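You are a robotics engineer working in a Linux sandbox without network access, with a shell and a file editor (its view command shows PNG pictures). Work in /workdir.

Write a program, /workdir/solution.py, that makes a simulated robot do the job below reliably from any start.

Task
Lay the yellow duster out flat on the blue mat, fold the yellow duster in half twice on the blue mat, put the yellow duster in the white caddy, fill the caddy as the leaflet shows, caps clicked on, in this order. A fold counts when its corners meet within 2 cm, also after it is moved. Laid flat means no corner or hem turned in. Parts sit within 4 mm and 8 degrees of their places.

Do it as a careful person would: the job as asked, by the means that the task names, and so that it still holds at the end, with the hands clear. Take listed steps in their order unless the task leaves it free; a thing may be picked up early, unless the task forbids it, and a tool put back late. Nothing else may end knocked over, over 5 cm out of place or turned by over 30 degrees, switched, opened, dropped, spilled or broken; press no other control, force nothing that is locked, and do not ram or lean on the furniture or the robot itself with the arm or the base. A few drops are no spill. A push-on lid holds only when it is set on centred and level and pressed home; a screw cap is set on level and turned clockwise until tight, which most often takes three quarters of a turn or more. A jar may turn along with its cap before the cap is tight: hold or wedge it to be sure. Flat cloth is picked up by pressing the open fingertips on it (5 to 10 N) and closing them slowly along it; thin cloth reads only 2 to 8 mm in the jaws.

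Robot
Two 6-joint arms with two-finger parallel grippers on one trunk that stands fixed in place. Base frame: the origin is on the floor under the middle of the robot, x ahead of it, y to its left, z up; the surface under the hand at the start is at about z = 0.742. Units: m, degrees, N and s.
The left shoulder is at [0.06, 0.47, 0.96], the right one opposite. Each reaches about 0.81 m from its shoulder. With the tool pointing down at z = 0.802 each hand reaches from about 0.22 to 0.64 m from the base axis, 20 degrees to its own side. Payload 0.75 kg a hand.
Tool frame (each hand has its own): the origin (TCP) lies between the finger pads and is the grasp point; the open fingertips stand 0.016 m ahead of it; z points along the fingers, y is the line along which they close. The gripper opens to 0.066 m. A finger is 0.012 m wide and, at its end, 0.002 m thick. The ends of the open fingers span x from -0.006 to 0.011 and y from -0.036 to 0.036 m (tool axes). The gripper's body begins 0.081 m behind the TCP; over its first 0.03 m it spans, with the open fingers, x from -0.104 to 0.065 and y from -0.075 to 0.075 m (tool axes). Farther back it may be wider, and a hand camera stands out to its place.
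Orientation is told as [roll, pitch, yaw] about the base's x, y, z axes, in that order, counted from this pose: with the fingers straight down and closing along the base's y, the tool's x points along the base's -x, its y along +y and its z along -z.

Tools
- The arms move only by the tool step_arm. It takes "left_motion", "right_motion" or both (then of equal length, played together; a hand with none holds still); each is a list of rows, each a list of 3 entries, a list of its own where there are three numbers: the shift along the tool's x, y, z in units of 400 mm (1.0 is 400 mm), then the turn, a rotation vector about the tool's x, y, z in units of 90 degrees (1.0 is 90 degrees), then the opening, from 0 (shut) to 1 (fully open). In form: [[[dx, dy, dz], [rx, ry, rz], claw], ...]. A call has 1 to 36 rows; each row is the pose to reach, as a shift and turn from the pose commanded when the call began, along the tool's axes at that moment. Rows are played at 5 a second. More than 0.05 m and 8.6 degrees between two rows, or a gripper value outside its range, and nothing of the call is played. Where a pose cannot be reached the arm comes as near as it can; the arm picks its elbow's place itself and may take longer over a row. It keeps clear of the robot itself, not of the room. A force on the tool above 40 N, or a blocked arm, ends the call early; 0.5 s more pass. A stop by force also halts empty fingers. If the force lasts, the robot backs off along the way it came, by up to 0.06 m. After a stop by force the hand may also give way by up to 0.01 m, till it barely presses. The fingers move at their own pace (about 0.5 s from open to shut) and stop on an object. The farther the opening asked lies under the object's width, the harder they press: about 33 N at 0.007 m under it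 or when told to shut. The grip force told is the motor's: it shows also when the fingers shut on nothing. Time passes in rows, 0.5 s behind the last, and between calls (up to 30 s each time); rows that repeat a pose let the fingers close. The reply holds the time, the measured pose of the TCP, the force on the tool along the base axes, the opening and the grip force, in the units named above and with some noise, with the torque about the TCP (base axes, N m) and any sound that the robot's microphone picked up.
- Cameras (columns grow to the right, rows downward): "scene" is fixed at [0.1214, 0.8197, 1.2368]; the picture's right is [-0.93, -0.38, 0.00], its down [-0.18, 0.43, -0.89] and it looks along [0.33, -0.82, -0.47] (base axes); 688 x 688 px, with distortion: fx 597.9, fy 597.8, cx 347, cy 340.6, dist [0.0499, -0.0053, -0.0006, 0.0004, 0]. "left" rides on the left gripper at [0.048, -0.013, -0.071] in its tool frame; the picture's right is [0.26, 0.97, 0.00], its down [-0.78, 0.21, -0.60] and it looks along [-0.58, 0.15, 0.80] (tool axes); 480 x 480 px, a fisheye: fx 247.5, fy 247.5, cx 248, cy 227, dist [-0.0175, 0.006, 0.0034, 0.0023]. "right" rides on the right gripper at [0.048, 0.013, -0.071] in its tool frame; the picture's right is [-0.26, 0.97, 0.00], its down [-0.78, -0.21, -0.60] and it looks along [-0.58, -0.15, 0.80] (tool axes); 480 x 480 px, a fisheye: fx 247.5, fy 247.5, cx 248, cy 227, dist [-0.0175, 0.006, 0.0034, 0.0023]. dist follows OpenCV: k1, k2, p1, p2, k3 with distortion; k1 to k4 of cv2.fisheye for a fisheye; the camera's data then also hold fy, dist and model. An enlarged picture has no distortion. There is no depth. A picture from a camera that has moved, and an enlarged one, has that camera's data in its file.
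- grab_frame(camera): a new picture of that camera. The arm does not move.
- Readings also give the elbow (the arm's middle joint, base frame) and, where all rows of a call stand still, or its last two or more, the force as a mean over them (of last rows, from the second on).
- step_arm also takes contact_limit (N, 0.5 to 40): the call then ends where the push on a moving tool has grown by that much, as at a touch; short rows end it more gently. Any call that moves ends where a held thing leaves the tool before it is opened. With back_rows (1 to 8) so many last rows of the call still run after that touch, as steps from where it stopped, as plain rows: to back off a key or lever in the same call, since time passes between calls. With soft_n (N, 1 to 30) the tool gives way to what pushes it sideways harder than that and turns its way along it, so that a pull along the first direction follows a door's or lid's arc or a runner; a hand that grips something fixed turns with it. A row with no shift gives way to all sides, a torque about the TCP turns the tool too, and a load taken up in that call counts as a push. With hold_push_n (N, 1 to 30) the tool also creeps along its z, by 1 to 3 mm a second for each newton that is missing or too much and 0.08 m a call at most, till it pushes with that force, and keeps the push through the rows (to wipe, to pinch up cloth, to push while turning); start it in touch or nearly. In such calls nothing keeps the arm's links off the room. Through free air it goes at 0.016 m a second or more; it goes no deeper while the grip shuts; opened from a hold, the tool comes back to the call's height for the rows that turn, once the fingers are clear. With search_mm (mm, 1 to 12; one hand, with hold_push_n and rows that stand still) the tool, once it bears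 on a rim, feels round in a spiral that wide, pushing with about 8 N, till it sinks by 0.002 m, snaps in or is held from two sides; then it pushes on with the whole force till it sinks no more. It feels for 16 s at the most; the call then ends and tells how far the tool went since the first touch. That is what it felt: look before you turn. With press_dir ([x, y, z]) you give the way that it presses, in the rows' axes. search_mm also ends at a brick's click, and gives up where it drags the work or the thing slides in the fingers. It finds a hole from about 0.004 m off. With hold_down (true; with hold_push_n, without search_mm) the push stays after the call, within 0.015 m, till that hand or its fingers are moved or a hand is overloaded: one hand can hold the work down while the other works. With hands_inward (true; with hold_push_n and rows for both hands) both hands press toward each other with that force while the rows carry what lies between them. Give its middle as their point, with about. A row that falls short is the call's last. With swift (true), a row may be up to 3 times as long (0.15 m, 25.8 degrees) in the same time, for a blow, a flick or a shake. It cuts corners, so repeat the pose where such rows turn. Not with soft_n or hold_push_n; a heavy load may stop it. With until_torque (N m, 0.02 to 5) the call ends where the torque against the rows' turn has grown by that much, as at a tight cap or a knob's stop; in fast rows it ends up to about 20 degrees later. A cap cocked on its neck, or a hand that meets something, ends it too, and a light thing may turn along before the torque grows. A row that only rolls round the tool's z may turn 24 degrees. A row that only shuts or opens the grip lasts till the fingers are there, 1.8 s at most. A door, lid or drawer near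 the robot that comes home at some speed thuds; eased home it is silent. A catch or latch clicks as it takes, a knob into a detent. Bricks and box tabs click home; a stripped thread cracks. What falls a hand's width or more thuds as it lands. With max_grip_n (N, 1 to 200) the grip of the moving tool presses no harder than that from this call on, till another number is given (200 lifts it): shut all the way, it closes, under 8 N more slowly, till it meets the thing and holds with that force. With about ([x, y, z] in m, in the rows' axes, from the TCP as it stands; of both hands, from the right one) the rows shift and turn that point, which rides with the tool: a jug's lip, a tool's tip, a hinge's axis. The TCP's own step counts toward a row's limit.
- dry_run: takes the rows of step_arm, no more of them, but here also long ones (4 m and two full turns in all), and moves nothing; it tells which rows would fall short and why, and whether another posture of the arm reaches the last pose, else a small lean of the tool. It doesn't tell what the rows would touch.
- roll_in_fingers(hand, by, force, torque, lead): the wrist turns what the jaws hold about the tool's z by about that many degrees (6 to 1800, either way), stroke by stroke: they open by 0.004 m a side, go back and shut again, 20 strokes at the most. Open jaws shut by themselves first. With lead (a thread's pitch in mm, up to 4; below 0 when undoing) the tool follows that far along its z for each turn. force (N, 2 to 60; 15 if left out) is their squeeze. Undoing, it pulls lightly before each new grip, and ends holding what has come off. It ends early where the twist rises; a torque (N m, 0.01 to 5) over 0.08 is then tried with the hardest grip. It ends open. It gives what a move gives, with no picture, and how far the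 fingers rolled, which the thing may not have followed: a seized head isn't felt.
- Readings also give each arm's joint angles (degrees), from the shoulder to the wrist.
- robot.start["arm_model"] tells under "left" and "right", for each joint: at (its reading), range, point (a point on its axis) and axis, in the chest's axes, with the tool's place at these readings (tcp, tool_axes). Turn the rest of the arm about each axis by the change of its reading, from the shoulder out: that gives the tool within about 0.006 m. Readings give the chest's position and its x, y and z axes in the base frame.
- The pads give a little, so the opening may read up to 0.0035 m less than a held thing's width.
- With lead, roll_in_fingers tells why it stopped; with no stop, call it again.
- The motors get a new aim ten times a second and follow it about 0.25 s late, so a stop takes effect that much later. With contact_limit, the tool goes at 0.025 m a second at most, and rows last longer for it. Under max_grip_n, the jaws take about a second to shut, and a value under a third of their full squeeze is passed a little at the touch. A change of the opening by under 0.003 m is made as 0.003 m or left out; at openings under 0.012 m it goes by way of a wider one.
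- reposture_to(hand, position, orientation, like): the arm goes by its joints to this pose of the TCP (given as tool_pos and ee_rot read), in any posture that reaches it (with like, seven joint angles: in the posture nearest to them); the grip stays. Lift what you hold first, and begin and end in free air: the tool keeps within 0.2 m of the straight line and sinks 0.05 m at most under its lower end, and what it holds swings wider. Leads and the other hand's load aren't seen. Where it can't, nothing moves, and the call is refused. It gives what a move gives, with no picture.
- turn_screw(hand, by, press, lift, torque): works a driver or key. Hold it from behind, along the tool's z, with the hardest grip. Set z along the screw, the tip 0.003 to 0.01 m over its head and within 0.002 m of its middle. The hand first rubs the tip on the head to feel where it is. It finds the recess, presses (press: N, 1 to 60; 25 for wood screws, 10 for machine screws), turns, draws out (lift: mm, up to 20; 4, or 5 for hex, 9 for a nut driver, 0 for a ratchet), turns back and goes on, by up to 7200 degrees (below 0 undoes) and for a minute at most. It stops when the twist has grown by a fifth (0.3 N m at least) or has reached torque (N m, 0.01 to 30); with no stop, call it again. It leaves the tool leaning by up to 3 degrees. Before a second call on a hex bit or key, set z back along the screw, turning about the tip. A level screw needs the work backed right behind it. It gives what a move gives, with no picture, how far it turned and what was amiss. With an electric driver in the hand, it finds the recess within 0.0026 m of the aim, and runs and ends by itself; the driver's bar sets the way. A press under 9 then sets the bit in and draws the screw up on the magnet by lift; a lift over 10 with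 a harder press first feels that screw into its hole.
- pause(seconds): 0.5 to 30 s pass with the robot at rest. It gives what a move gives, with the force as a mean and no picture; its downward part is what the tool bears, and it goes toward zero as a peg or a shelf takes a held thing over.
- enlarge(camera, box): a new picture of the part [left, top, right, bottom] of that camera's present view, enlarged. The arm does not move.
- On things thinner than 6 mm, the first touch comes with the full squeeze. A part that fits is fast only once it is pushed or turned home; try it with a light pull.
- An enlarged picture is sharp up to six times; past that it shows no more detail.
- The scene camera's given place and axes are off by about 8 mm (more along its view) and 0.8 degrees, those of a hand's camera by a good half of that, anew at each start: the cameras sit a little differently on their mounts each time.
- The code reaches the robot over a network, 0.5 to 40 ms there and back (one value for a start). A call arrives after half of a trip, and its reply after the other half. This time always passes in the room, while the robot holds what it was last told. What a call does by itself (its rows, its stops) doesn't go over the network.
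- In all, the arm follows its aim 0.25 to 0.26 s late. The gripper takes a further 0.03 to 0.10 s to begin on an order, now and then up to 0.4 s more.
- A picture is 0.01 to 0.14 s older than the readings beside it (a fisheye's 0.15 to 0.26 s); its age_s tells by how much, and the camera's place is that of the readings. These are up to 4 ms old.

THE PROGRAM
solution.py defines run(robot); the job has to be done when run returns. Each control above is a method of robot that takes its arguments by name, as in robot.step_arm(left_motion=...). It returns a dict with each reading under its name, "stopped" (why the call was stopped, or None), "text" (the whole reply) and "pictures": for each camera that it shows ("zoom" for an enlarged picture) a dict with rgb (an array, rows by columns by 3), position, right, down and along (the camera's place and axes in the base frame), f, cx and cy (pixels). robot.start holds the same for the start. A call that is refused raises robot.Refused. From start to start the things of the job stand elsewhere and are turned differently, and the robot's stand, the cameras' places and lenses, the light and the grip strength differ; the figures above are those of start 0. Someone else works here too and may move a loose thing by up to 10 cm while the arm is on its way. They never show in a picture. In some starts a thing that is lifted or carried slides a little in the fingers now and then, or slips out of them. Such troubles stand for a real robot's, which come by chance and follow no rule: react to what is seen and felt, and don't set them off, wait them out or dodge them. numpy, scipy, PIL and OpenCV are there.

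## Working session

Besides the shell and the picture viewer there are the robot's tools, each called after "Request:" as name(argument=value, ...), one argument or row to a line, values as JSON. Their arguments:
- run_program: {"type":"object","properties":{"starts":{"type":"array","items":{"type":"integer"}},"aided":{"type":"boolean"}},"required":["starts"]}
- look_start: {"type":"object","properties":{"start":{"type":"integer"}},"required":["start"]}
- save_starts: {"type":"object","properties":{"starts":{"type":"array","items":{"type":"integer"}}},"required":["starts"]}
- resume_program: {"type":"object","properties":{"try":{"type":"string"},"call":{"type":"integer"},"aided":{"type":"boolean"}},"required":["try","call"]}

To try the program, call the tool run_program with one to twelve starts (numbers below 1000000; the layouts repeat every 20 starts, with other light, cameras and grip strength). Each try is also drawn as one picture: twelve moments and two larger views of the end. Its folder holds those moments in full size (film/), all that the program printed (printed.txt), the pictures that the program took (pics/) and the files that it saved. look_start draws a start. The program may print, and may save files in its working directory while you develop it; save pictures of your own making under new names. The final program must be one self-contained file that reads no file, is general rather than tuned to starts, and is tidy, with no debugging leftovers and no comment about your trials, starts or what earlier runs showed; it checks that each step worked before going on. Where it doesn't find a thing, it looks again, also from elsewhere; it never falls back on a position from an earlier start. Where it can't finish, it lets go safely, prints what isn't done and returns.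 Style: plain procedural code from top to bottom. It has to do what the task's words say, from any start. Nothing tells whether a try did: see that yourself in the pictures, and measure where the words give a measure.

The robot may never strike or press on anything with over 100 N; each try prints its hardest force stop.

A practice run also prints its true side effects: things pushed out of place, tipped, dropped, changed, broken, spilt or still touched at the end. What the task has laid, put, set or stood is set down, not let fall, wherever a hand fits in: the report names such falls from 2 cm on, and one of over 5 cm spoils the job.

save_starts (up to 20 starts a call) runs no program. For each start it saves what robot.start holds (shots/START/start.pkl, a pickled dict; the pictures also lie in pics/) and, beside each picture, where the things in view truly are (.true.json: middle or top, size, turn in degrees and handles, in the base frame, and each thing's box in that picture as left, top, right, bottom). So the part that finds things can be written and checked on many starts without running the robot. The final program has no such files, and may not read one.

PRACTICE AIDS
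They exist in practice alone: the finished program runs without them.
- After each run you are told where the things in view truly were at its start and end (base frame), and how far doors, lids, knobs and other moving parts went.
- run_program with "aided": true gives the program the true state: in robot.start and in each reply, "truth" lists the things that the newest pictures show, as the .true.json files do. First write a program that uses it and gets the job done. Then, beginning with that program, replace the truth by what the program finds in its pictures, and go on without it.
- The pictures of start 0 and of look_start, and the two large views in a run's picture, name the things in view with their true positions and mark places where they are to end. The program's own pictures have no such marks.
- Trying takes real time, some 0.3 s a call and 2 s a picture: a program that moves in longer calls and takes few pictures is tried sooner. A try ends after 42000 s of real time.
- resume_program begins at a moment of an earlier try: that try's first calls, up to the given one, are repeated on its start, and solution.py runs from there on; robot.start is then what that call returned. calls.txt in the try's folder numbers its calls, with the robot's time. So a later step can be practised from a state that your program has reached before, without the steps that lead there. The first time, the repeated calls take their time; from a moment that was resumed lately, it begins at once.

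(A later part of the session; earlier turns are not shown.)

```bash
cd /workdir; cat src/a_head.py src/c_motion.py src/d_camera.py
```

```text
"""Lay out and fold the duster, put it in the caddy, then stand the cleaning kit in the caddy's wells.

Lengths are in metres and angles in degrees unless a name says otherwise. All poses are true poses in
the base frame: the motion layer makes up for joint offsets, sag and friction.
"""
import cv2
import numpy as np
from scipy import ndimage, signal
from scipy.optimize import least_squares
from scipy.spatial.transform import Rotation

HANDS = ("left", "right")
SIDE = {"left": 1, "right": -1}
OTHER = {"left": "right", "right": "left"}
UP = np.array([0.0, 0.0, 1.0])

MAT_Z = 0.742
TABLE_Z = 0.740
MAT_HALF = np.array([0.2193, 0.2143])

JAW = 0.066
TIP = np.array([0.0025, 0.0, 0.016])     # middle of the fingertips, tool frame

S = {}                                   # everything that is learnt while the program runs


class GiveUp(Exception):
    """A step cannot be finished."""


# ---------------------------------------------------------------- motion

FRICTION = np.radians([0.28, 0.27, 0.48, 0.14, 0.14, 0.34])     # how far a moving joint trails its command, without load


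def begin(robot):
    start = robot.start
    chest = np.array(start["chest position"])
    S.clear()
    S.update(robot=robot, shoulder={}, offset={}, mount={}, mount_read={}, command={}, aim={}, lead={},
             joints={}, lens=start["pictures"], gain={}, scene_fix=np.zeros(6), parts={}, tables={}, adrift=set(), clicks=0)
    S.update({"last seen": {}, "stowed": set(), "side shift": np.zeros(3)})
    for hand in HANDS:
        S["shoulder"][hand] = np.round(chest, 2) + [0.06, 0.47 * SIDE[hand], 0]
        S["offset"][hand] = np.zeros(6)
        S["lead"][hand] = np.zeros(6)
    take_readings(start)
    for hand in HANDS:
        p, R = read_pose(hand)
        picture = start["pictures"][hand]
        S["mount_read"][hand] = (R.T @ (picture["position"] - p), R.T @ camera_axes(picture))
        S["mount"][hand] = np.zeros(6)
        S["aim"][hand] = (p, R, min(start[hand + "_grip_width"], JAW))
        lose_track(hand)


def read_pose(hand):
    reply = S["reply"]
    R = Rotation.from_euler("xyz", reply[hand + "_ee_rot"], degrees=True).as_matrix() @ DOWN
    return np.array(reply[hand + "_tool_pos"]), R


def take_readings(reply):
    S["reply"] = reply
    S["clicks"] += any(sound in str(reply.get("heard")) for sound in ("click", "snap"))
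    for hand in HANDS:
        told = np.radians(np.delete(reply[hand + "_joint angles"], 2))
        S["joints"][hand] = inverse(hand, *read_pose(hand), told)


def pose(hand):
    """Where the TCP truly is, and its axes."""
    return forward(hand, S["joints"][hand] + S["offset"][hand])[:2]


def width(hand):
    return S["reply"][hand + "_grip_width"]


def tcp_for(tips, R):
    """The TCP that puts the middle of the fingertips at tips."""
    return np.asarray(tips, float) - R @ TIP


def friction(hand, q):
    return FRICTION + [0, 0.5, 0, 0, 0, 0] * np.abs(sag(hand, q))


def command_for(hand, q):
    """The pose to command so that the motors come to the angles q."""
    return forward(hand, q - sag(hand, q) + friction(hand, q) * S["lead"][hand])[:2]


def lose_track(hand, opening=None):
    """After a move that the robot ended or steered by itself, go on from where the hand is."""
    S["aim"][hand] = (*pose(hand), S["aim"][hand][2] if opening is None else opening)
    S["lead"][hand] = np.zeros(6)
    S["command"][hand] = command_for(hand, S["joints"][hand])
    S["adrift"].add(hand)


def find_track(hand):
    """In free air, command a pose outright, so that the commanded pose is known again and the wrist is not flipped."""
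    q = inverse(hand, *read_pose(hand))
    p, R = command_for(hand, q)
    try:
        reply = S["robot"].reposture_to(hand=hand, position=p.tolist(), like=np.insert(np.degrees(q), 2, 0).tolist(),
                                        orientation=Rotation.from_matrix(R @ DOWN).as_euler("xyz", degrees=True).tolist())
    except S["robot"].Refused:
        return
    take_readings(reply)
    S["command"][hand] = (p, R)
    S["adrift"].discard(hand)


def send(rows, **options):
    """Play commanded poses (position, axes, opening), as many for each hand. Returns why it stopped, or None."""
    count = len(next(iter(rows.values())))
    size = int(np.ceil(count / np.ceil(count / 36)))
    for first in range(0, count, size):
        motions = {}
        for hand, poses in rows.items():
            p0, R0 = S["command"][hand]
            motions[hand + "_motion"] = [
                [(R0.T @ (p - p0) / 0.4).tolist(), (rotlog(R0.T @ R) / (np.pi / 2)).tolist(),
                 float(np.clip(opening / JAW, 0, 1))] for p, R, opening in poses[first:first + size]]
        reply = S["robot"].step_arm(**motions, **options)
        take_readings(reply)
        stopped = reply["stopped"] or ("out of reach" if "out of reach" in reply["text"] else None)
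        for hand, poses in rows.items():
            S["command"][hand] = poses[first:first + size][-1][:2]
            if stopped:
                lose_track(hand, poses[first:first + size][-1][2])
        if reply["stopped"] and len(rows) == 1:
            lose_track(OTHER[next(iter(rows))])       # a stop also resets the command of the hand that holds still
        if stopped:
            return stopped
    return None


def follow(paths, hold=0, **options):
    """Move through true poses, one a row, and then rest for hold rows."""
    rows = {}
    for hand, path in paths.items():
        before = inverse(hand, *S["aim"][hand][:2], S["joints"][hand])
        rows[hand] = []
        for p, R, opening in path:
            q = inverse(hand, p, R, before)
            lead = S["lead"][hand]
            extra = (lead - np.clip(lead, -1, 1)) * np.exp(-np.abs(q - before).max() / np.radians(12))
            S["lead"][hand] = np.clip(lead + (q - before) / np.radians(0.12), np.minimum(extra, 0) - 1, np.maximum(extra, 0) + 1)
            rows[hand].append((*command_for(hand, q - S["offset"][hand]), opening))
            before = q
        S["aim"][hand] = path[-1]
    rows = split_long_rows(rows)
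    return send({hand: r + [r[-1]] * hold for hand, r in rows.items()}, **options)


def blend(a, b, t):
    return a[0] + (b[0] - a[0]) * t, a[1] @ rotvec(rotlog(a[1].T @ b[1]) * t), a[2] + (b[2] - a[2]) * t


def stride(a, b, step, turn):
    return max(norm(b[0] - a[0]) / step, np.degrees(norm(rotlog(a[1].T @ b[1]))) / turn)


def split_long_rows(rows):
    last = {hand: (*S["command"][hand], r[0][2]) for hand, r in rows.items()}
    out = {hand: [] for hand in rows}
    for i in range(len(next(iter(rows.values())))):
        parts = int(max(stride(last[h], rows[h][i], 0.0495, 8.5) for h in rows)) + 1
        for hand in rows:
            out[hand] += [blend(last[hand], rows[hand][i], k / parts) for k in range(1, parts + 1)]
            last[hand] = rows[hand][i]
    return out


def move(goals, step=0.042, turn=7.2, hold=0, **options):
    """Move hands along straight lines through waypoints (position, axes, opening); None keeps a value."""
    ways = {}
    for hand, points in goals.items():
        ways[hand] = [S["aim"][hand]]
        for point in points if isinstance(points, list) else [points]:
            point = tuple(point) + (None,) * (3 - len(point))
            ways[hand].append(tuple(old if new is None else new for old, new in zip(ways[hand][-1], point)))
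    legs = max(len(way) for way in ways.values()) - 1
    for way in ways.values():
        way += [way[-1]] * (legs + 1 - len(way))
    lengths = [max(max(stride(w[i], w[i + 1], step, turn), abs(w[i + 1][2] - w[i][2]) / 0.03, 1e-3)
                   for w in ways.values()) for i in range(legs)]
    ends = np.cumsum([0] + lengths)
    count = int(np.ceil(ends[-1] + (1.0 if ends[-1] > 1 else 0)))
    pace = np.minimum(1, np.minimum(np.arange(count) + 0.7, (count - np.arange(count) - 0.5) / 1.3))
    marks = np.interp(np.cumsum(pace) / pace.sum() * ends[-1], ends, np.arange(legs + 1))
    paths = {hand: [blend(way[min(int(m), legs - 1)], way[min(int(m), legs - 1) + 1], m - min(int(m), legs - 1))
                    for m in marks] for hand, way in ways.items()}
    return follow(paths, hold, **options)


def set_jaws(openings, rows=1, hold=0, **options):
    """Open or shut the fingers over so many rows while the arms hold their commands."""
    poses = {}
    for hand, opening in openings.items():
        p, R, before = S["aim"][hand]
        poses[hand] = [(*S["command"][hand], o) for o in list(np.linspace(before, opening, rows + 1)[1:]) + [opening] * hold]
        S["aim"][hand] = (p, R, opening)
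    return send(poses, **options)


def miss(hand):
    """From where the TCP is to where it should be."""
    return S["aim"][hand][0] - pose(hand)[0]


def settle(hands, tolerance=0.001, tries=3, slack=0.0):
    """Take out what sag and friction have left of the error, in free air. The height may stay off by slack."""
    for _ in range(tries):
        rows = {}
        for hand in hands:
            p, R, opening = S["aim"][hand]
            p = p - np.clip(miss(hand)[2], -slack, slack) * UP
            if norm(p - pose(hand)[0]) < tolerance and norm(rotlog(R.T @ pose(hand)[1])) < np.radians(1):
                continue
            now = S["joints"][hand]
            q = inverse(hand, p, R, now) - S["offset"][hand]
            lead = (inverse(hand, *S["command"][hand], now) + sag(hand, now) - now) / friction(hand, now)
            way = np.sign(q - now) * (np.abs(q - now) > np.radians(0.07))
            S["lead"][hand] = np.where(way == 0, 0.8 * lead, way * np.clip(way * lead, 0.85, 3))
            rows[hand] = [(*command_for(hand, q), opening)]
        if not rows:
            return
        send(split_long_rows(rows))

# ---------------------------------------------------------------- cameras


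def camera_axes(picture):
    u, _, v = np.linalg.svd(np.array([picture["right"], picture["down"], picture["along"]]).T)
    return u @ v


def place_view(view):
    """Give a view the true place and axes of its camera."""
    name = view["camera"]
    if name == "scene":
        view["p"] = view["position"] + S["scene_fix"][:3]
        view["R"] = rotvec(S["scene_fix"][3:]) @ camera_axes(view)
    else:
        view["tool"] = forward(name, view["q"] + S["offset"][name])[:2]
        p, R = mount_pose(name, S["mount"][name])
        view["p"], view["R"] = view["tool"][0] + view["tool"][1] @ p, view["tool"][1] @ R
    return view


def mount_pose(hand, fix):
    p, R = S["mount_read"][hand]
    return p + fix[:3], rotvec(fix[3:]) @ R


def look(camera, around=None):
    """A new picture with its camera's true pose; with points given, the part that shows them, enlarged."""
    side = size = S["lens"][camera]["rgb"].shape[0]
    if around is not None:
        pixels = np.clip(project(place_view(dict(S["lens"][camera], camera=camera, q=S["joints"].get(camera))), around), 0, size)
        side = np.clip(np.ptp(pixels, axis=0).max(), size / 6, size)
    if side < 0.75 * size:
        corner = np.clip((pixels.min(0) + pixels.max(0) - side) / 2, 0, size - side)
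        picture = S["robot"].enlarge(camera=camera, box=[int(b) for b in np.r_[corner, corner + side]])["pictures"]["zoom"]
    else:
        picture = S["robot"].grab_frame(camera=camera)["pictures"][camera]
    view = dict(picture, camera=camera, hands=[(*pose(hand), width(hand)) for hand in HANDS])
    if camera != "scene":
        p, R = S["mount_read"][camera]
        tool_axes = camera_axes(view) @ R.T
        view["q"] = inverse(camera, view["position"] - tool_axes @ p, tool_axes, S["joints"][camera])
    return place_view(view)


def camera_rays(view, pixels):
    """Unit rays in the camera's own axes."""
    d = (np.asarray(pixels, float).reshape(-1, 2) - [view["cx"], view["cy"]]) / [view["f"], view.get("fy", view["f"])]
    if view.get("model") == "fisheye":
        k, r = view["dist"], np.maximum(norm(d), 1e-9)
        t = r
        for _ in range(8):
            t = r / (1 + t ** 2 * (k[0] + t ** 2 * (k[1] + t ** 2 * (k[2] + t ** 2 * k[3]))))
        return np.c_[d * (np.sin(t) / r)[:, None], np.cos(t)]
    if "dist" in view and len(d):
        d = cv2.undistortPoints(d[:, None], np.eye(3), np.asarray(view["dist"], float))[:, 0]
    return unit(np.c_[d, np.ones(len(d))])


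def camera_pixels(view, X):
    """Pixels of points given in the camera's own axes."""
    if view.get("model") == "fisheye":
        k, r = view["dist"], np.maximum(np.hypot(X[..., 0], X[..., 1]), 1e-9)
        t = np.minimum(np.arctan2(r, X[..., 2]), 1.5)
        s = t * (1 + t ** 2 * (k[0] + t ** 2 * (k[1] + t ** 2 * (k[2] + t ** 2 * k[3])))) / r
        x, y = X[..., 0] * s, X[..., 1] * s
    else:
        depth = np.maximum(X[..., 2], 1e-3)
        x, y = np.clip(X[..., 0] / depth, -2, 2), np.clip(X[..., 1] / depth, -2, 2)
        if "dist" in view:
            k, r2 = view["dist"], x * x + y * y
            s = 1 + r2 * (k[0] + r2 * (k[1] + r2 * k[4]))
            x, y = x * s + 2 * k[2] * x * y + k[3] * (r2 + 2 * x * x), y * s + k[2] * (r2 + 2 * y * y) + 2 * k[3] * x * y
    return np.stack([x * view["f"] + view["cx"], y * view.get("fy", view["f"]) + view["cy"]], -1)


def project(view, points):
    return camera_pixels(view, (np.asarray(points, float) - view["p"]) @ view["R"])


def rays(view, pixels):
    return camera_rays(view, pixels) @ view["R"].T


def on_plane(view, pixels, z):
    d = rays(view, pixels)
    return view["p"] + d * ((z - view["p"][2]) / np.minimum(d[:, 2], -1e-3))[:, None]


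def sample(image, pixels, outside=0):
    """Values of an image at an (n, m, 2) array of pixels."""
    pixels = pixels.astype(np.float32)
    return cv2.remap(image, pixels[..., 0], pixels[..., 1], cv2.INTER_LINEAR, borderValue=(outside,) * 3)


def hsv(view):
    """Hue in degrees, saturation from 0 to 1 and value, with the table white-balanced to grey 160."""
    if "hsv" not in view:
        rgb = cv2.GaussianBlur(view["rgb"].astype(np.float32), (0, 0), 0.8) * np.float32(S["gain"].get(view["camera"], 1))
        view["hsv"] = cv2.split(cv2.cvtColor(rgb, cv2.COLOR_RGB2HSV))
    return view["hsv"]


def finger_mask(view):
    """Where a picture shows fingers."""
    mask = np.zeros(view["rgb"].shape[:2], np.uint8)
    for tool in view["hands"]:
        for finger in np.split(finger_points(*tool), 2):
            if (((finger - view["p"]) @ view["R"])[:, 2] > 0.01).all():
                cv2.fillConvexPoly(mask, cv2.convexHull(np.clip(project(view, finger), -2000, 2000).astype(np.int32)), 1)
    return mask > 0


def disc(radius):
    return cv2.getStructuringElement(cv2.MORPH_ELLIPSE, (2 * radius + 1, 2 * radius + 1))


def tidy(mask, radius=1):
    return cv2.morphologyEx(mask.astype(np.uint8), cv2.MORPH_OPEN, disc(radius)) > 0


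def grow(mask, radius):
    return cv2.dilate(mask.astype(np.uint8), disc(radius)) > 0


def mat_mask(view):
    h, s, v = hsv(view)
    return tidy((h > 196) & (h < 244) & (s > 0.27) & (v > 45))


def balance_white(views):
    """Take each camera's colour cast from the grey table round the mat."""
    greys = {}
    for view in views:
        mat, (h, s, v) = mat_mask(view), hsv(view)
        if mat.sum() > 1000:
            ring = grow(mat, 8) & ~grow(mat, 3) & (s < 0.25) & (v > np.median(v[mat]))
            greys.setdefault(view["camera"], []).append(view["rgb"][ring])
    for camera, pixels in greys.items():
        if len(np.vstack(pixels)) > 200:
            S["gain"][camera] = 160 / np.median(np.vstack(pixels), axis=0)
    for view in views:
        del view["hsv"]
```

```bash
cd /workdir; cat src/g_clothsee.py src/h_clothdo.py
```

```text
# ---------------------------------------------------------------- seeing the duster

SIDE_LENGTH = 0.313
CELL = 0.0015
PLAN = np.stack([*np.meshgrid(np.arange(0.15, 0.87, CELL), np.arange(-0.6, 0.68, CELL), indexing="ij")], -1)


def cloth_mask(view):
    h, s, v = hsv(view)
    sure = tidy((h > 40) & (h < 62) & (s > 0.5) & (v > 25), 2)
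    return tidy((h > 38) & (h < 90) & (s > 0.25) & grow(sure, 8))


def bare_mask(view):
    """Where the mat, the table or the caddy is seen."""
    h, s, v = hsv(view)
    return ((h > 150) & (h < 250) & (s > 0.15) & (v > 50) & ((h > 196) | (s < 0.4))) | ((s < 0.3) & (v > 100))


def footprint(views, heights):
    """The cells of the plan over which, at one of the heights, some camera sees the duster and none sees past it."""
    masks = [(cloth_mask(view), bare_mask(view)) for view in views]
    found = np.zeros(PLAN.shape[:2], bool)
    for z in heights:
        points = np.dstack([PLAN, np.full(PLAN.shape[:2], MAT_Z + z)])
        seen, past = np.zeros_like(found), np.zeros_like(found)
        for view, (cloth, bare) in zip(views, masks):
            pixels = project(view, points)
            seen |= sample(cloth.astype(np.float32), pixels) > 0.5
            past |= sample((bare & ~cloth).astype(np.float32), pixels) > 0.5
        found |= seen & ~past
    labels, count = ndimage.label(tidy(found, 2))
    sizes = np.bincount(labels.ravel())[1:]
    return ndimage.binary_fill_holes(labels == 1 + sizes.argmax()) if count and sizes.max() * CELL ** 2 > 0.004 else None


def outline_of(cells, spacing=0.002):
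    """Evenly spaced points round a footprint, anticlockwise."""
    contour = max(cv2.findContours(cells.astype(np.uint8), cv2.RETR_EXTERNAL, cv2.CHAIN_APPROX_NONE)[0], key=len)[:, 0]
    points = ndimage.gaussian_filter1d(PLAN[contour[:, 1], contour[:, 0]], 1.0, axis=0, mode="wrap")
    if cv2.contourArea(points.astype(np.float32), True) < 0:
        points = points[::-1]
    points = np.vstack([points, points[:1]])
    along = np.r_[0, np.cumsum(norm(np.diff(points, axis=0)))]
    marks = np.arange(0, along[-1], spacing)
    return np.c_[np.interp(marks, along, points[:, 0]), np.interp(marks, along, points[:, 1])]


def cross(a, b):
    return a[..., 0] * b[..., 1] - a[..., 1] * b[..., 0]


def inner_angles(outline, span):
    ahead, behind = np.roll(outline, -span, 0) - outline, np.roll(outline, span, 0) - outline
    return np.degrees(np.arctan2(cross(ahead, behind), (ahead * behind).sum(1))) % 360


def outline_tips(outline):
    """The outline's convex vertices: place, inward direction, angle and index."""
    angles = inner_angles(outline, 10)
    found = []
    for i in np.flatnonzero((angles < 150) & (angles == ndimage.minimum_filter1d(angles, 21, mode="wrap"))):
        ahead = np.roll(outline, -i, 0)
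        behind = np.roll(ahead[::-1], 1, 0)
        a, b = unit(ahead[13] - ahead[3]), unit(behind[13] - behind[3])
        found.append(dict(at=outline[i], inward=unit(unit(ahead[18] - ahead[0]) + unit(behind[18] - behind[0])), index=i,
                          angle=np.degrees(np.arctan2(cross(a, b), a @ b))))
    return found


def bulge(outline, a, b):
    """How far the outline strays from the straight line between two of its points, the shorter way round."""
    i, j = sorted(norm(outline - point).argmin() for point in (a, b))
    between = outline[i:j + 1] if j - i < len(outline) / 2 else np.vstack([outline[j:], outline[:i + 1]])
    return np.abs(cross(between - a, unit(b - a))).max()


def edge_at(cloth, near, inward):
    """The point of the outline on the line through a point, on the side that inward points away from."""
    off = cloth["outline"] - near
    return near + inward * (off[np.abs(cross(off, inward)) < 0.012] @ inward).min()


def survey_pose(hand, centre, height=1.13):
    heading = bearing(hand, centre)
    out = min(0.46, norm(centre[:2] - S["shoulder"][hand][:2]) - 0.13)
    return at_height(S["shoulder"][hand][:2] + out * direction(heading), height), facing(heading, 8), JAW


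def box_round(centre, half, top=MAT_Z):
    return np.array([[centre[0] + a * half, centre[1] + b * half, z] for a in (-1, 0, 1) for b in (-1, 0, 1) for z in (MAT_Z, top)])


def quad_of(outline):
    """The four corners of a roughly rectangular outline, anticlockwise, and those of the least rectangle round it."""
    box = cv2.boxPoints(cv2.minAreaRect((outline * 1000).astype(np.float32))).astype(float) / 1000
    box = box if cross(box[1] - box[0], box[2] - box[1]) > 0 else box[::-1]
    outward = unit(box - np.roll(box, 1, 0)) + unit(box - np.roll(box, -1, 0))
    return np.array([sharpened(outline, i) for i in (outline @ outward.T).argmax(0)]), box


def sharpened(outline, index):
    """Where the two sides of a rounded vertex meet."""
    ahead = np.roll(outline, -index, 0)
    behind = np.roll(ahead[::-1], 1, 0)
    (p, a), (q, b) = [(side[5:12].mean(0), unit(side[14:22].mean(0) - side[5:12].mean(0))) for side in (ahead, behind)]
    shift = p + a * cross(q - p, b) / (cross(a, b) + 1e-9) - outline[index]
    return outline[index] + shift * min(1, 0.008 / norm(shift))


def describe_cloth(views, heights=(0.002, 0.012, 0.024)):
    cells = footprint(views, heights)
    if cells is None:
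        return None
    outline = outline_of(cells)
    corners, box = quad_of(outline)
    return dict(views=views, outline=outline, tips=outline_tips(outline), centre=PLAN[cells].mean(0),
                share=cells.sum() * (CELL / SIDE_LENGTH) ** 2, corners=corners, box=box)


def survey(centre, half=0.25):
    """Look down on the duster from two places: with both hands, or with one where it lies to a side."""
    if abs(centre[1]) < 0.21:
        travel({hand: survey_pose(hand, centre) for hand in HANDS}, hold=1)
        return describe_cloth([look(hand, box_round(centre, half)) for hand in HANDS])
    hand, views = "left" if centre[1] > 0 else "right", []
    for shift in ([0.06, 0.05], [0.0, -0.12]):
        R = facing(bearing(hand, centre), 8)
        p = pulled_in(hand, at_height(centre + np.multiply(shift, [1, SIDE[hand]]), 1.02), R)
        travel({hand: (p, R, JAW), OTHER[hand]: rest_pose(OTHER[hand])}, hold=1)
        views.append(look(hand, box_round(centre, 0.7 * half)))
    return describe_cloth(views)


def find_cloth(near, half=0.25):
    """Look for the duster about a place, and then all over the table."""
    for spot in [near] + list(S["mat"][:2] + np.array([[0, 0], [-0.1, 0.34], [-0.05, -0.34], [0.15, 0.3]])):
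        cloth = survey(spot, half)
        if cloth is not None and np.abs(cloth["outline"] - spot).max() > 0.96 * half:
            cloth = survey(cloth["centre"], 0.28)
        if cloth is not None:
            return cloth
        half = 0.3
    raise GiveUp("the duster was not found")


def cloth_light(view):
    """The logarithm of the duster's brightness, far less beside it; where fingers are in the way; and where the duster is."""
    if "light" not in view:
        light, seen = np.log(view["rgb"][..., :2].astype(np.float32).mean(2) + 5), cloth_mask(view)
        view["light"] = np.dstack([np.where(seen, light, light - 0.6), grow(finger_mask(view), 14), seen]).astype(np.float32)
    return view["light"]


def edges_at(view, at, outward):
    """The edges that are met on the way out through a point, each as a point and a direction. The last is the outline.

    The edge of a layer that lies on another shows as a thin dark line."""
    along = np.array([-outward[1], outward[0], 0])
    out, across, slopes = np.arange(-0.045, 0.06, 0.0005), np.arange(-0.011, 0.0111, 0.001), np.arange(-0.3, 0.31, 0.05)
    outward, drops = at_height(outward, 0), []
    for slope in slopes:
        points = at + (out[:, None] + slope * across)[..., None] * outward + across[:, None] * along
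        light, hidden, seen = cv2.split(sample(cloth_light(view), project(view, points), 1))
        light = ndimage.gaussian_filter1d(ndimage.uniform_filter1d(light, 5, axis=1), 1.0, axis=0)
        lines = ndimage.grey_closing(light, size=(13, 1)) - light
        steps = np.roll(light, 2, 0) - np.roll(light, -2, 0) - 0.15
        drops.append(np.median(np.maximum(lines, steps) * (ndimage.maximum_filter(hidden, 7) < 0.5), axis=1)[:-2])
    drop = np.max(drops, axis=0)
    drop[:6] = 0
    last = np.flatnonzero((seen[:, len(across) // 2] > 0.5) & (hidden[:, len(across) // 2] < 0.5))
    peaks = signal.find_peaks(drop, 0.04, distance=5, prominence=0.025)[0]
    return [((at + out[i] * outward)[:2], unit(along + slopes[np.array(drops)[:, i - 1:i + 2].sum(1).argmax()] * outward)[:2])
            for i in peaks if len(last) and i < last[-1] + 4]


def top_corner(view, near, sides):
    """The corner of the uppermost layer, looked for about a point; sides are the two outward directions there."""
    corner = near[:2] - 0.02 * (sides[0] + sides[1])
    edges = [(corner, sides[1]), (corner, sides[0])]
    for i in (0, 1, 0, 1):
        found = edges_at(view, at_height(corner - 0.014 * sides[1 - i], near[2]), sides[i])
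        if not found:
            return None
        edges[i] = found[0]
        (p, a), (q, b) = edges
        corner = p + a * cross(q - p, b) / cross(a, b)
    return corner


def outer_corners(view, near, sides):
    """The corners of the duster's outline about a point that point out between two directions."""
    steps = np.arange(-0.06, 0.04, 0.0005)
    plan = near[:2] + steps[:, None, None] * sides[0] + steps[:, None] * sides[1]
    pixels = project(view, np.dstack([plan, np.full(plan.shape[:2], near[2])]))
    seen, hidden = sample(cloth_mask(view).astype(np.float32), pixels) > 0.5, sample(cloth_light(view), pixels, 1)[..., 1] > 0.5
    contours = cv2.findContours(seen.astype(np.uint8), cv2.RETR_EXTERNAL, cv2.CHAIN_APPROX_NONE)[0]
    if not contours:
        return []
    cells = max(contours, key=len)[:, 0]
    reach = ndimage.gaussian_filter1d(cells.sum(1).astype(float), 1, mode="wrap")
    peaks = signal.find_peaks(np.roll(reach, -reach.argmin()), prominence=4)[0] + reach.argmin()
    return [plan[row, column] for column, row in cells[peaks % len(cells)] if min(row, column) > 10 and not hidden[row, column]]


def on_mat(points, margin=0.0):
    return (np.abs((points - S["mat"][:2]) @ turn_z(S["mat"][2])[:2, :2]) < MAT_HALF - margin).all()


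def ground_at(xy):
    """The height of what a thing lies or stands on there."""
    if "caddy" in S and np.abs((xy[:2] - S["caddy"][:2]) @ turn_z(S["caddy"][2])[:2, :2]).max() < TRAY_HALF:
        return FLOOR_Z
    return MAT_Z if on_mat(xy[:2]) else TABLE_Z


# ---------------------------------------------------------------- handling the duster

V = {}  #DBG
CLOTH_GRIP = 18
LAYER = 0.0013
STROKING = 0.01                          # how far the fingers are open for a stroke


def tips_at(xy, z, R, opening):
    return tcp_for(at_height(xy, z), R), R, opening


def yaw_of(R):
    """The heading of a tool, apart from its lean."""
    axis = np.cross(R[:, 2], -UP)
    upright = rotvec(unit(axis) * np.arccos(np.clip(-R[2, 2], -1, 1))) @ R
    return angle_of(-upright[:, 0])


def pinch_options(hand, xy, ridge, opening, strict=1.0, wish=None, slides=()):
    """Poses for a pinch at xy whose ridge runs about along a heading, as (cost, pose), the cheapest first.

    The fingers catch best when they lean. They can also make the given slides from there."""
    options, room = [], obstacles()
    toward, ground = bearing(hand, xy), ground_at(xy)
    shifts = [np.zeros(3)] + [at_height(slide, 0) for slide in slides]
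    for off in np.r_[-90:270:15, -7.5, 7.5, 172.5, 187.5]:
        heading = toward + wrap(ridge + off - toward)
        least = least_tilt(hand, [at_height(xy, ground + z) + shift for z in (0.01, 0.06) for shift in shifts], heading, 50, 0.006)
        for tilt in [] if least is None else sorted({max(least, tilt) for tilt in (0, 12, 18, 24, 27, 30, 36, 42)}):
            p, R, _ = goal = tips_at(xy, ground + 0.0055 * np.sin(np.radians(tilt)) - 0.001, facing(heading, tilt), opening)
            clear = min(gap(fine_balls(p + shift, R, opening), room) for shift in shifts + [0.04 * UP])
            if clear > 0.002 and all(reachable(hand, p + shift, R) for shift in shifts):
                cost = strict * (wrap(off, 180) / 25) ** 2 + ((tilt - 18) / (40 if tilt > 18 else 14)) ** 2 + 2 * max(0, 1 - clear / 0.025) ** 2
                options.append((cost + (wrap(heading - (toward if wish is None else wish)) / 90) ** 2, goal))
    return sorted(options, key=lambda option: option[0])


def corner_options(hand, at, inward, inset, opening, strict=1.0, wish=None, slides=()):
    """The fingers straddle the corner and fold it along its bisector, from which it springs flat again."""
    return pinch_options(hand, at + inset * inward, angle_of(inward), opening, strict, wish, slides)


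def pair_poses(options):
    """The cheapest choice of an option for each hand that keeps the arms apart, as (cost, poses), or None."""
    if len(options) < 2:
        return next(((cost, {hand: goal}) for hand in options for cost, goal in options[hand]), None)
    balls = {hand: [arm_balls(hand, *goal) for _, goal in options[hand][:60]] for hand in HANDS}
    pairs = sorted((options["left"][i][0] + options["right"][j][0], i, j)
                   for i in range(len(balls["left"])) for j in range(len(balls["right"])))
    for cost, i, j in pairs:
        if gap(balls["left"][i], balls["right"][j]) > 0.016:
            return cost, {"left": options["left"][i][1], "right": options["right"][j][1]}
    return None


def slid(goal, by):
    return goal[0] + at_height(by, 0), goal[1], goal[2]


def shifted(hands, shifts):
    return {hand: slid(S["aim"][hand], shifts[hand]) for hand in hands}


def press_down(goals, force):
    """From just above, bring the fingertips to bear. Tells whether that went without a stop."""
    settle(list(goals), 0.002, 1)
    return not move({hand: pressed(hand, goal, force) for hand, goal in goals.items()}, step=0.008)


def nip(goals, force, gives):
    """Press the fingertips down, slide them by what the pinch takes up of the cloth, and draw them together."""
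    if press_down(goals, force):
        if gives:
            move(shifted(goals, gives), step=0.006)
        for _ in range(3):
            set_jaws({hand: 0.0 for hand in goals}, hold=1, max_grip_n=CLOTH_GRIP)
            if all(width(hand) < 0.0008 or S["reply"][hand + "_grip_force"] > 0.7 * CLOTH_GRIP for hand in goals):
                break
    dbg('nip', *[(h[0], round(np.degrees(np.arccos(-g[1][2, 2]))), round(yaw_of(g[1])), width(h), S['reply'][h + '_grip_force'], (miss(h) * 1000).round().tolist()) for h, g in goals.items()])  #DBG


def approach(goals):
    """Take hands to just above their poses, and an idle hand out of the way."""
    ways = {hand: [raised(goal, 0.05), raised(goal, 0.02), raised(goal, 0.011)] for hand, goal in goals.items()}
    if all(norm(S["aim"][hand][0] - way[0][0]) < 0.07 and hand not in S["adrift"] for hand, way in ways.items()):
        move(ways)
    else:
        travel({hand: ways.get(hand, rest_pose(hand)) for hand in HANDS})


def pinch(goals, gives=None, force=6):
    """Pinch up the duster. Tells whether every hand has cloth; if not, all let go."""
    approach(goals)
    nip(goals, force, gives)
    missed = {hand: (*goal[:2], goal[2] + 0.008) for hand, goal in goals.items() if not has_cloth(hand)}
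    if missed:
        move({hand: (goal[0] + 0.02 * UP,) for hand, goal in missed.items()}, step=0.02)
        set_jaws({hand: goal[2] for hand, goal in missed.items()})
        move({hand: raised(goal, 0.011) for hand, goal in missed.items()}, step=0.02)
        nip(missed, 10, gives)
    if all(has_cloth(hand) for hand in goals):
        move({hand: (at_height(S["aim"][hand][0], goal[0][2] + 0.025), goal[1]) for hand, goal in goals.items()}, step=0.02)
    if all(has_cloth(hand) for hand in goals):
        return True
    dbg('MISSED')  #DBG
    let_go(goals)
    return False


def unpinch(goals, slides=None):
    """Press the held cloth down and spread the fingers on it, so that the ridge between them lies flat again."""
    shut = {hand: (*goal[:2], 0.0) for hand, goal in goals.items()}
    move({hand: raised(goal, 0.011) for hand, goal in shut.items()}, step=0.01)
    press_down(shut, 4)
    set_jaws({hand: goal[2] for hand, goal in goals.items()}, rows=4, hold=1)
    if slides:
        move(shifted(goals, slides), step=0.006)
    move({hand: (S["aim"][hand][0] + 0.045 * UP,) for hand in goals}, step=0.02)


def at_most(vector, length):
    return vector * min(1.0, length / (norm(vector) + 1e-9))


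def stroke(goals, slides):
    """From just above, slide the uppermost layer of the duster with the fingertips. Friction in the joints may lift them off on the way."""
    if not press_down(goals, 3.5):
        return
    left, touch = dict(slides), {hand: pose(hand)[0][2] for hand in goals}
    for most in (0.006, 0.012, 0.015, 0.015, 0.015):
        before = {hand: pose(hand)[0] for hand in goals if norm(left[hand]) > 0.0018}
        if not before or move({hand: raised(slid(S["aim"][hand], at_most(left[hand], most)), min(0.0, touch[hand] + 0.001 - p[2]))
                               for hand, p in before.items()}, step=0.006):
            break
        for hand, p in before.items():
            left[hand] = left[hand] - (pose(hand)[0] - p)[:2] * (pose(hand)[0][2] < touch[hand] + 0.003)
    dbg('stroked', *[(h[0], (slides[h] * 1000).round().tolist(), (left[h] * 1000).round().tolist(), round((touch[h] - goals[h][0][2]) * 1000), round((pose(h)[0][2] - touch[h]) * 1000)) for h in goals])  #DBG


def lifted_off(goals, height):
    """The poses at a height straight over where the hands have got to."""
    return {hand: (at_height(pose(hand)[0], goal[0][2] + height), *goal[1:]) for hand, goal in goals.items()}


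def has_cloth(hand):
    return 0.0008 < width(hand) < 0.02


def let_go(hands, opening=0.045):
    """Open the fingers and lift them off."""
    set_jaws({h: opening for h in hands})
    move({h: (S["aim"][h][0] - 0.02 * S["aim"][h][1][:, 2] + 0.04 * UP,) for h in hands}, step=0.03)


def holding(hand, xy, height, yaw, lean=10, swing=0.0):
    """A pose with the shut fingertips at xy, so high over the mat, leaning as nearly so far as the reach allows.

    It leans away from the shoulder, or with swing that much more toward the tool's own heading."""
    toward = bearing(hand, xy) + swing * wrap(yaw - bearing(hand, xy), 180)
    steepest = None
    for tilt in sorted(np.arange(0, 66, 2.5), key=lambda tilt: abs(tilt - lean)):
        goal = tips_at(xy, MAT_Z + height, facing(toward, tilt, np.clip(wrap(yaw - toward), -150, 150)), 0.0)
        body = hand_balls(goal[0], goal[1], 0.045)
        if steepest is None or (body[:, 2] - body[:, 3])[body[:, 3] > 0.02].min() > MAT_Z + 0.006:
            if reachable(hand, goal[0], goal[1], 0.008):
                return goal
            steepest = goal if steepest is None or goal[1][2, 2] > steepest[1][2, 2] else steepest
    if swing > 0:
        return holding(hand, xy, height, yaw, lean, swing - 0.25)
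    if norm(xy - S["shoulder"][hand][:2]) < 0.5:
        steepest = tips_at(xy, MAT_Z + height, facing(toward, 0, np.clip(wrap(yaw - toward), -150, 150)), 0.0)
    p = pulled_in(hand, steepest[0], steepest[1], 0)
    if norm(p - steepest[0]) > 0.004: dbg('short', hand, np.round(xy, 3), round(height, 3), norm(p - steepest[0]).round(3))  #DBG
    return p, steepest[1], 0.0


def carry(ways, step=0.04, **options):
    """Take the fingertips through waypoints (xy, height, yaw), leaning the hands apart as far as needed."""
    for lean, swing in ((10, 0), (20, 0), (30, 0), (30, 1), (35, 1), (40, 1), (40, 0.5), (45, 1)):
        poses = {hand: [holding(hand, *point, lean, swing) for point in way] for hand, way in ways.items()}
        if way_gap(poses) > 0.015:
            break
    if lean > 10: dbg('lean', lean, swing, way_gap(poses).round(3))  #DBG
    return move(poses, step=step, **options)


def grip_of(hand):
    """Where the fingertips are meant to be, and the tool's heading."""
    p, R, _ = S["aim"][hand]
    return (p + R @ TIP)[:2], yaw_of(R)


def line_ways(marks):
    """Waypoints for two hands that hold a line.

    A mark is the line's middle, height, heading (right to left) and length."""
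    (left, left_yaw), (right, right_yaw) = grip_of("left"), grip_of("right")
    first = angle_of(left - right)
    return {hand: [(np.asarray(middle) + SIDE[hand] * span / 2 * direction(heading), height, yaw + wrap(heading - first))
                   for middle, height, heading, span in marks] for hand, yaw in zip(HANDS, (left_yaw, right_yaw))}


def hang_up(middle, height, heading, slack=0.0, **options):
    """Lift the held line, turn it and take it to a place."""
    left, right = grip_of("left")[0], grip_of("right")[0]
    start, first = (left + right) / 2, angle_of(left - right)
    return carry(line_ways([(start + t * (middle - start), h * height, first + t * wrap(heading - first), norm(left - right) - slack)
                            for t, h in ((0, 0.4), (0.15, 0.75), (0.4, 1), (0.7, 1), (1, 1))]), **options)


def held_span():
    return norm(grip_of("left")[0] - grip_of("right")[0])


def work_centre():
    """Where the middle of the flat duster is to lie: on the mat, in reach of both hands, and away from the parts."""
    slack = MAT_HALF - SIDE_LENGTH / 2 - 0.02
    return S["mat"][:2] + np.clip([0.45 - S["mat"][0], -0.015 - 0.4 * max(0.0, S["mat"][:2].sum() - 0.6)], -slack, slack)


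def drag_out(hand):
    """Let the duster hang from one hand, then draw it down along the mat's diagonal."""
    side, centre = SIDE[hand], work_centre()
    start = np.array([max(centre[0] - 0.15, S["mat"][0] - 0.18), centre[1] - side * 0.14])
    for reach in np.arange(0.16, 0.0, -0.02):
        end = centre + [0.15, side * reach]
        if room_gap(holding(hand, end, 0.02, bearing(hand, end))) > 0.04:
            break
    here, yaw = grip_of(hand)
    other = {OTHER[hand]: [rest_pose(OTHER[hand])] * 3}
    move({hand: [holding(hand, here, h, yaw + t * wrap(bearing(hand, here) - yaw), 35 * t) for h, t in ((0.15, 0.2), (0.3, 0.6), (0.5, 1))], **other})
    if has_cloth(hand):
        move({hand: holding(hand, start, 0.44, bearing(hand, start), 35)}, hold=2)
        points = [(start + t * (end - start), h) for t, h in ((0.4, 0.24), (0.85, 0.05), (1, 0.022))]
        carry({hand: [(xy, h, bearing(hand, xy)) for xy, h in points]})
    held = has_cloth(hand)
    let_go([hand])
    return held


def stretch(most):
    """Draw the hands apart till the duster is taut between them. Returns their distance then."""
    def apart(by, **options):
        return move({h: (S["aim"][h][0] + [0, SIDE[h] * by / 2, 0],) for h in HANDS}, **options)

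    apart(0.016, step=0.004)
    if most > held_span() and apart(most - held_span(), step=0.005, contact_limit=5):
        dbg('taut', round(held_span(), 3))  #DBG
        for hand in HANDS:
            find_track(hand)
        return held_span() - 0.006
    return held_span()


def lay_down(start, end, height, heading, span, hold=0):
    """Draw the hanging duster down from start to end, with the held line clear of what stands about."""
    room = obstacles()
    for slack, aside in [(slack, aside) for slack in np.arange(0, max(0.001, span - 0.29), 0.02) for aside in (0, 0.012, -0.012, 0.024, -0.024)]:
        ways = line_ways([(start + t * (end - start + [0, aside]), max(0.022, h * height), heading, span - min(1, 1.3 * t) * slack)
                          for t, h in ((0.05, 0.88), (0.45, 0.46), (0.86, 0.11), (1, 0))])
        if span < 0.3 or min(gap(fine_balls(*holding(hand, *point)[:2], 0.045), room) for hand in HANDS for point in ways[hand][1:]) > 0.012:
            break
    carry(ways, step=0.035, hold=hold)
    dbg('laid', round(slack + abs(aside), 3), *[(width(h), (miss(h) * 1000).round().tolist()) for h in HANDS])  #DBG


def still_held():
    """Tells whether both hands still have the duster. If only one has, that one lays it down."""
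    holders = [hand for hand in HANDS if has_cloth(hand)]
    if len(holders) < 2:
        dbg('LOST', holders)  #DBG
        let_go([hand for hand in HANDS if hand not in holders])
    if len(holders) == 1:
        drag_out(holders[0])
    return len(holders) == 2
```

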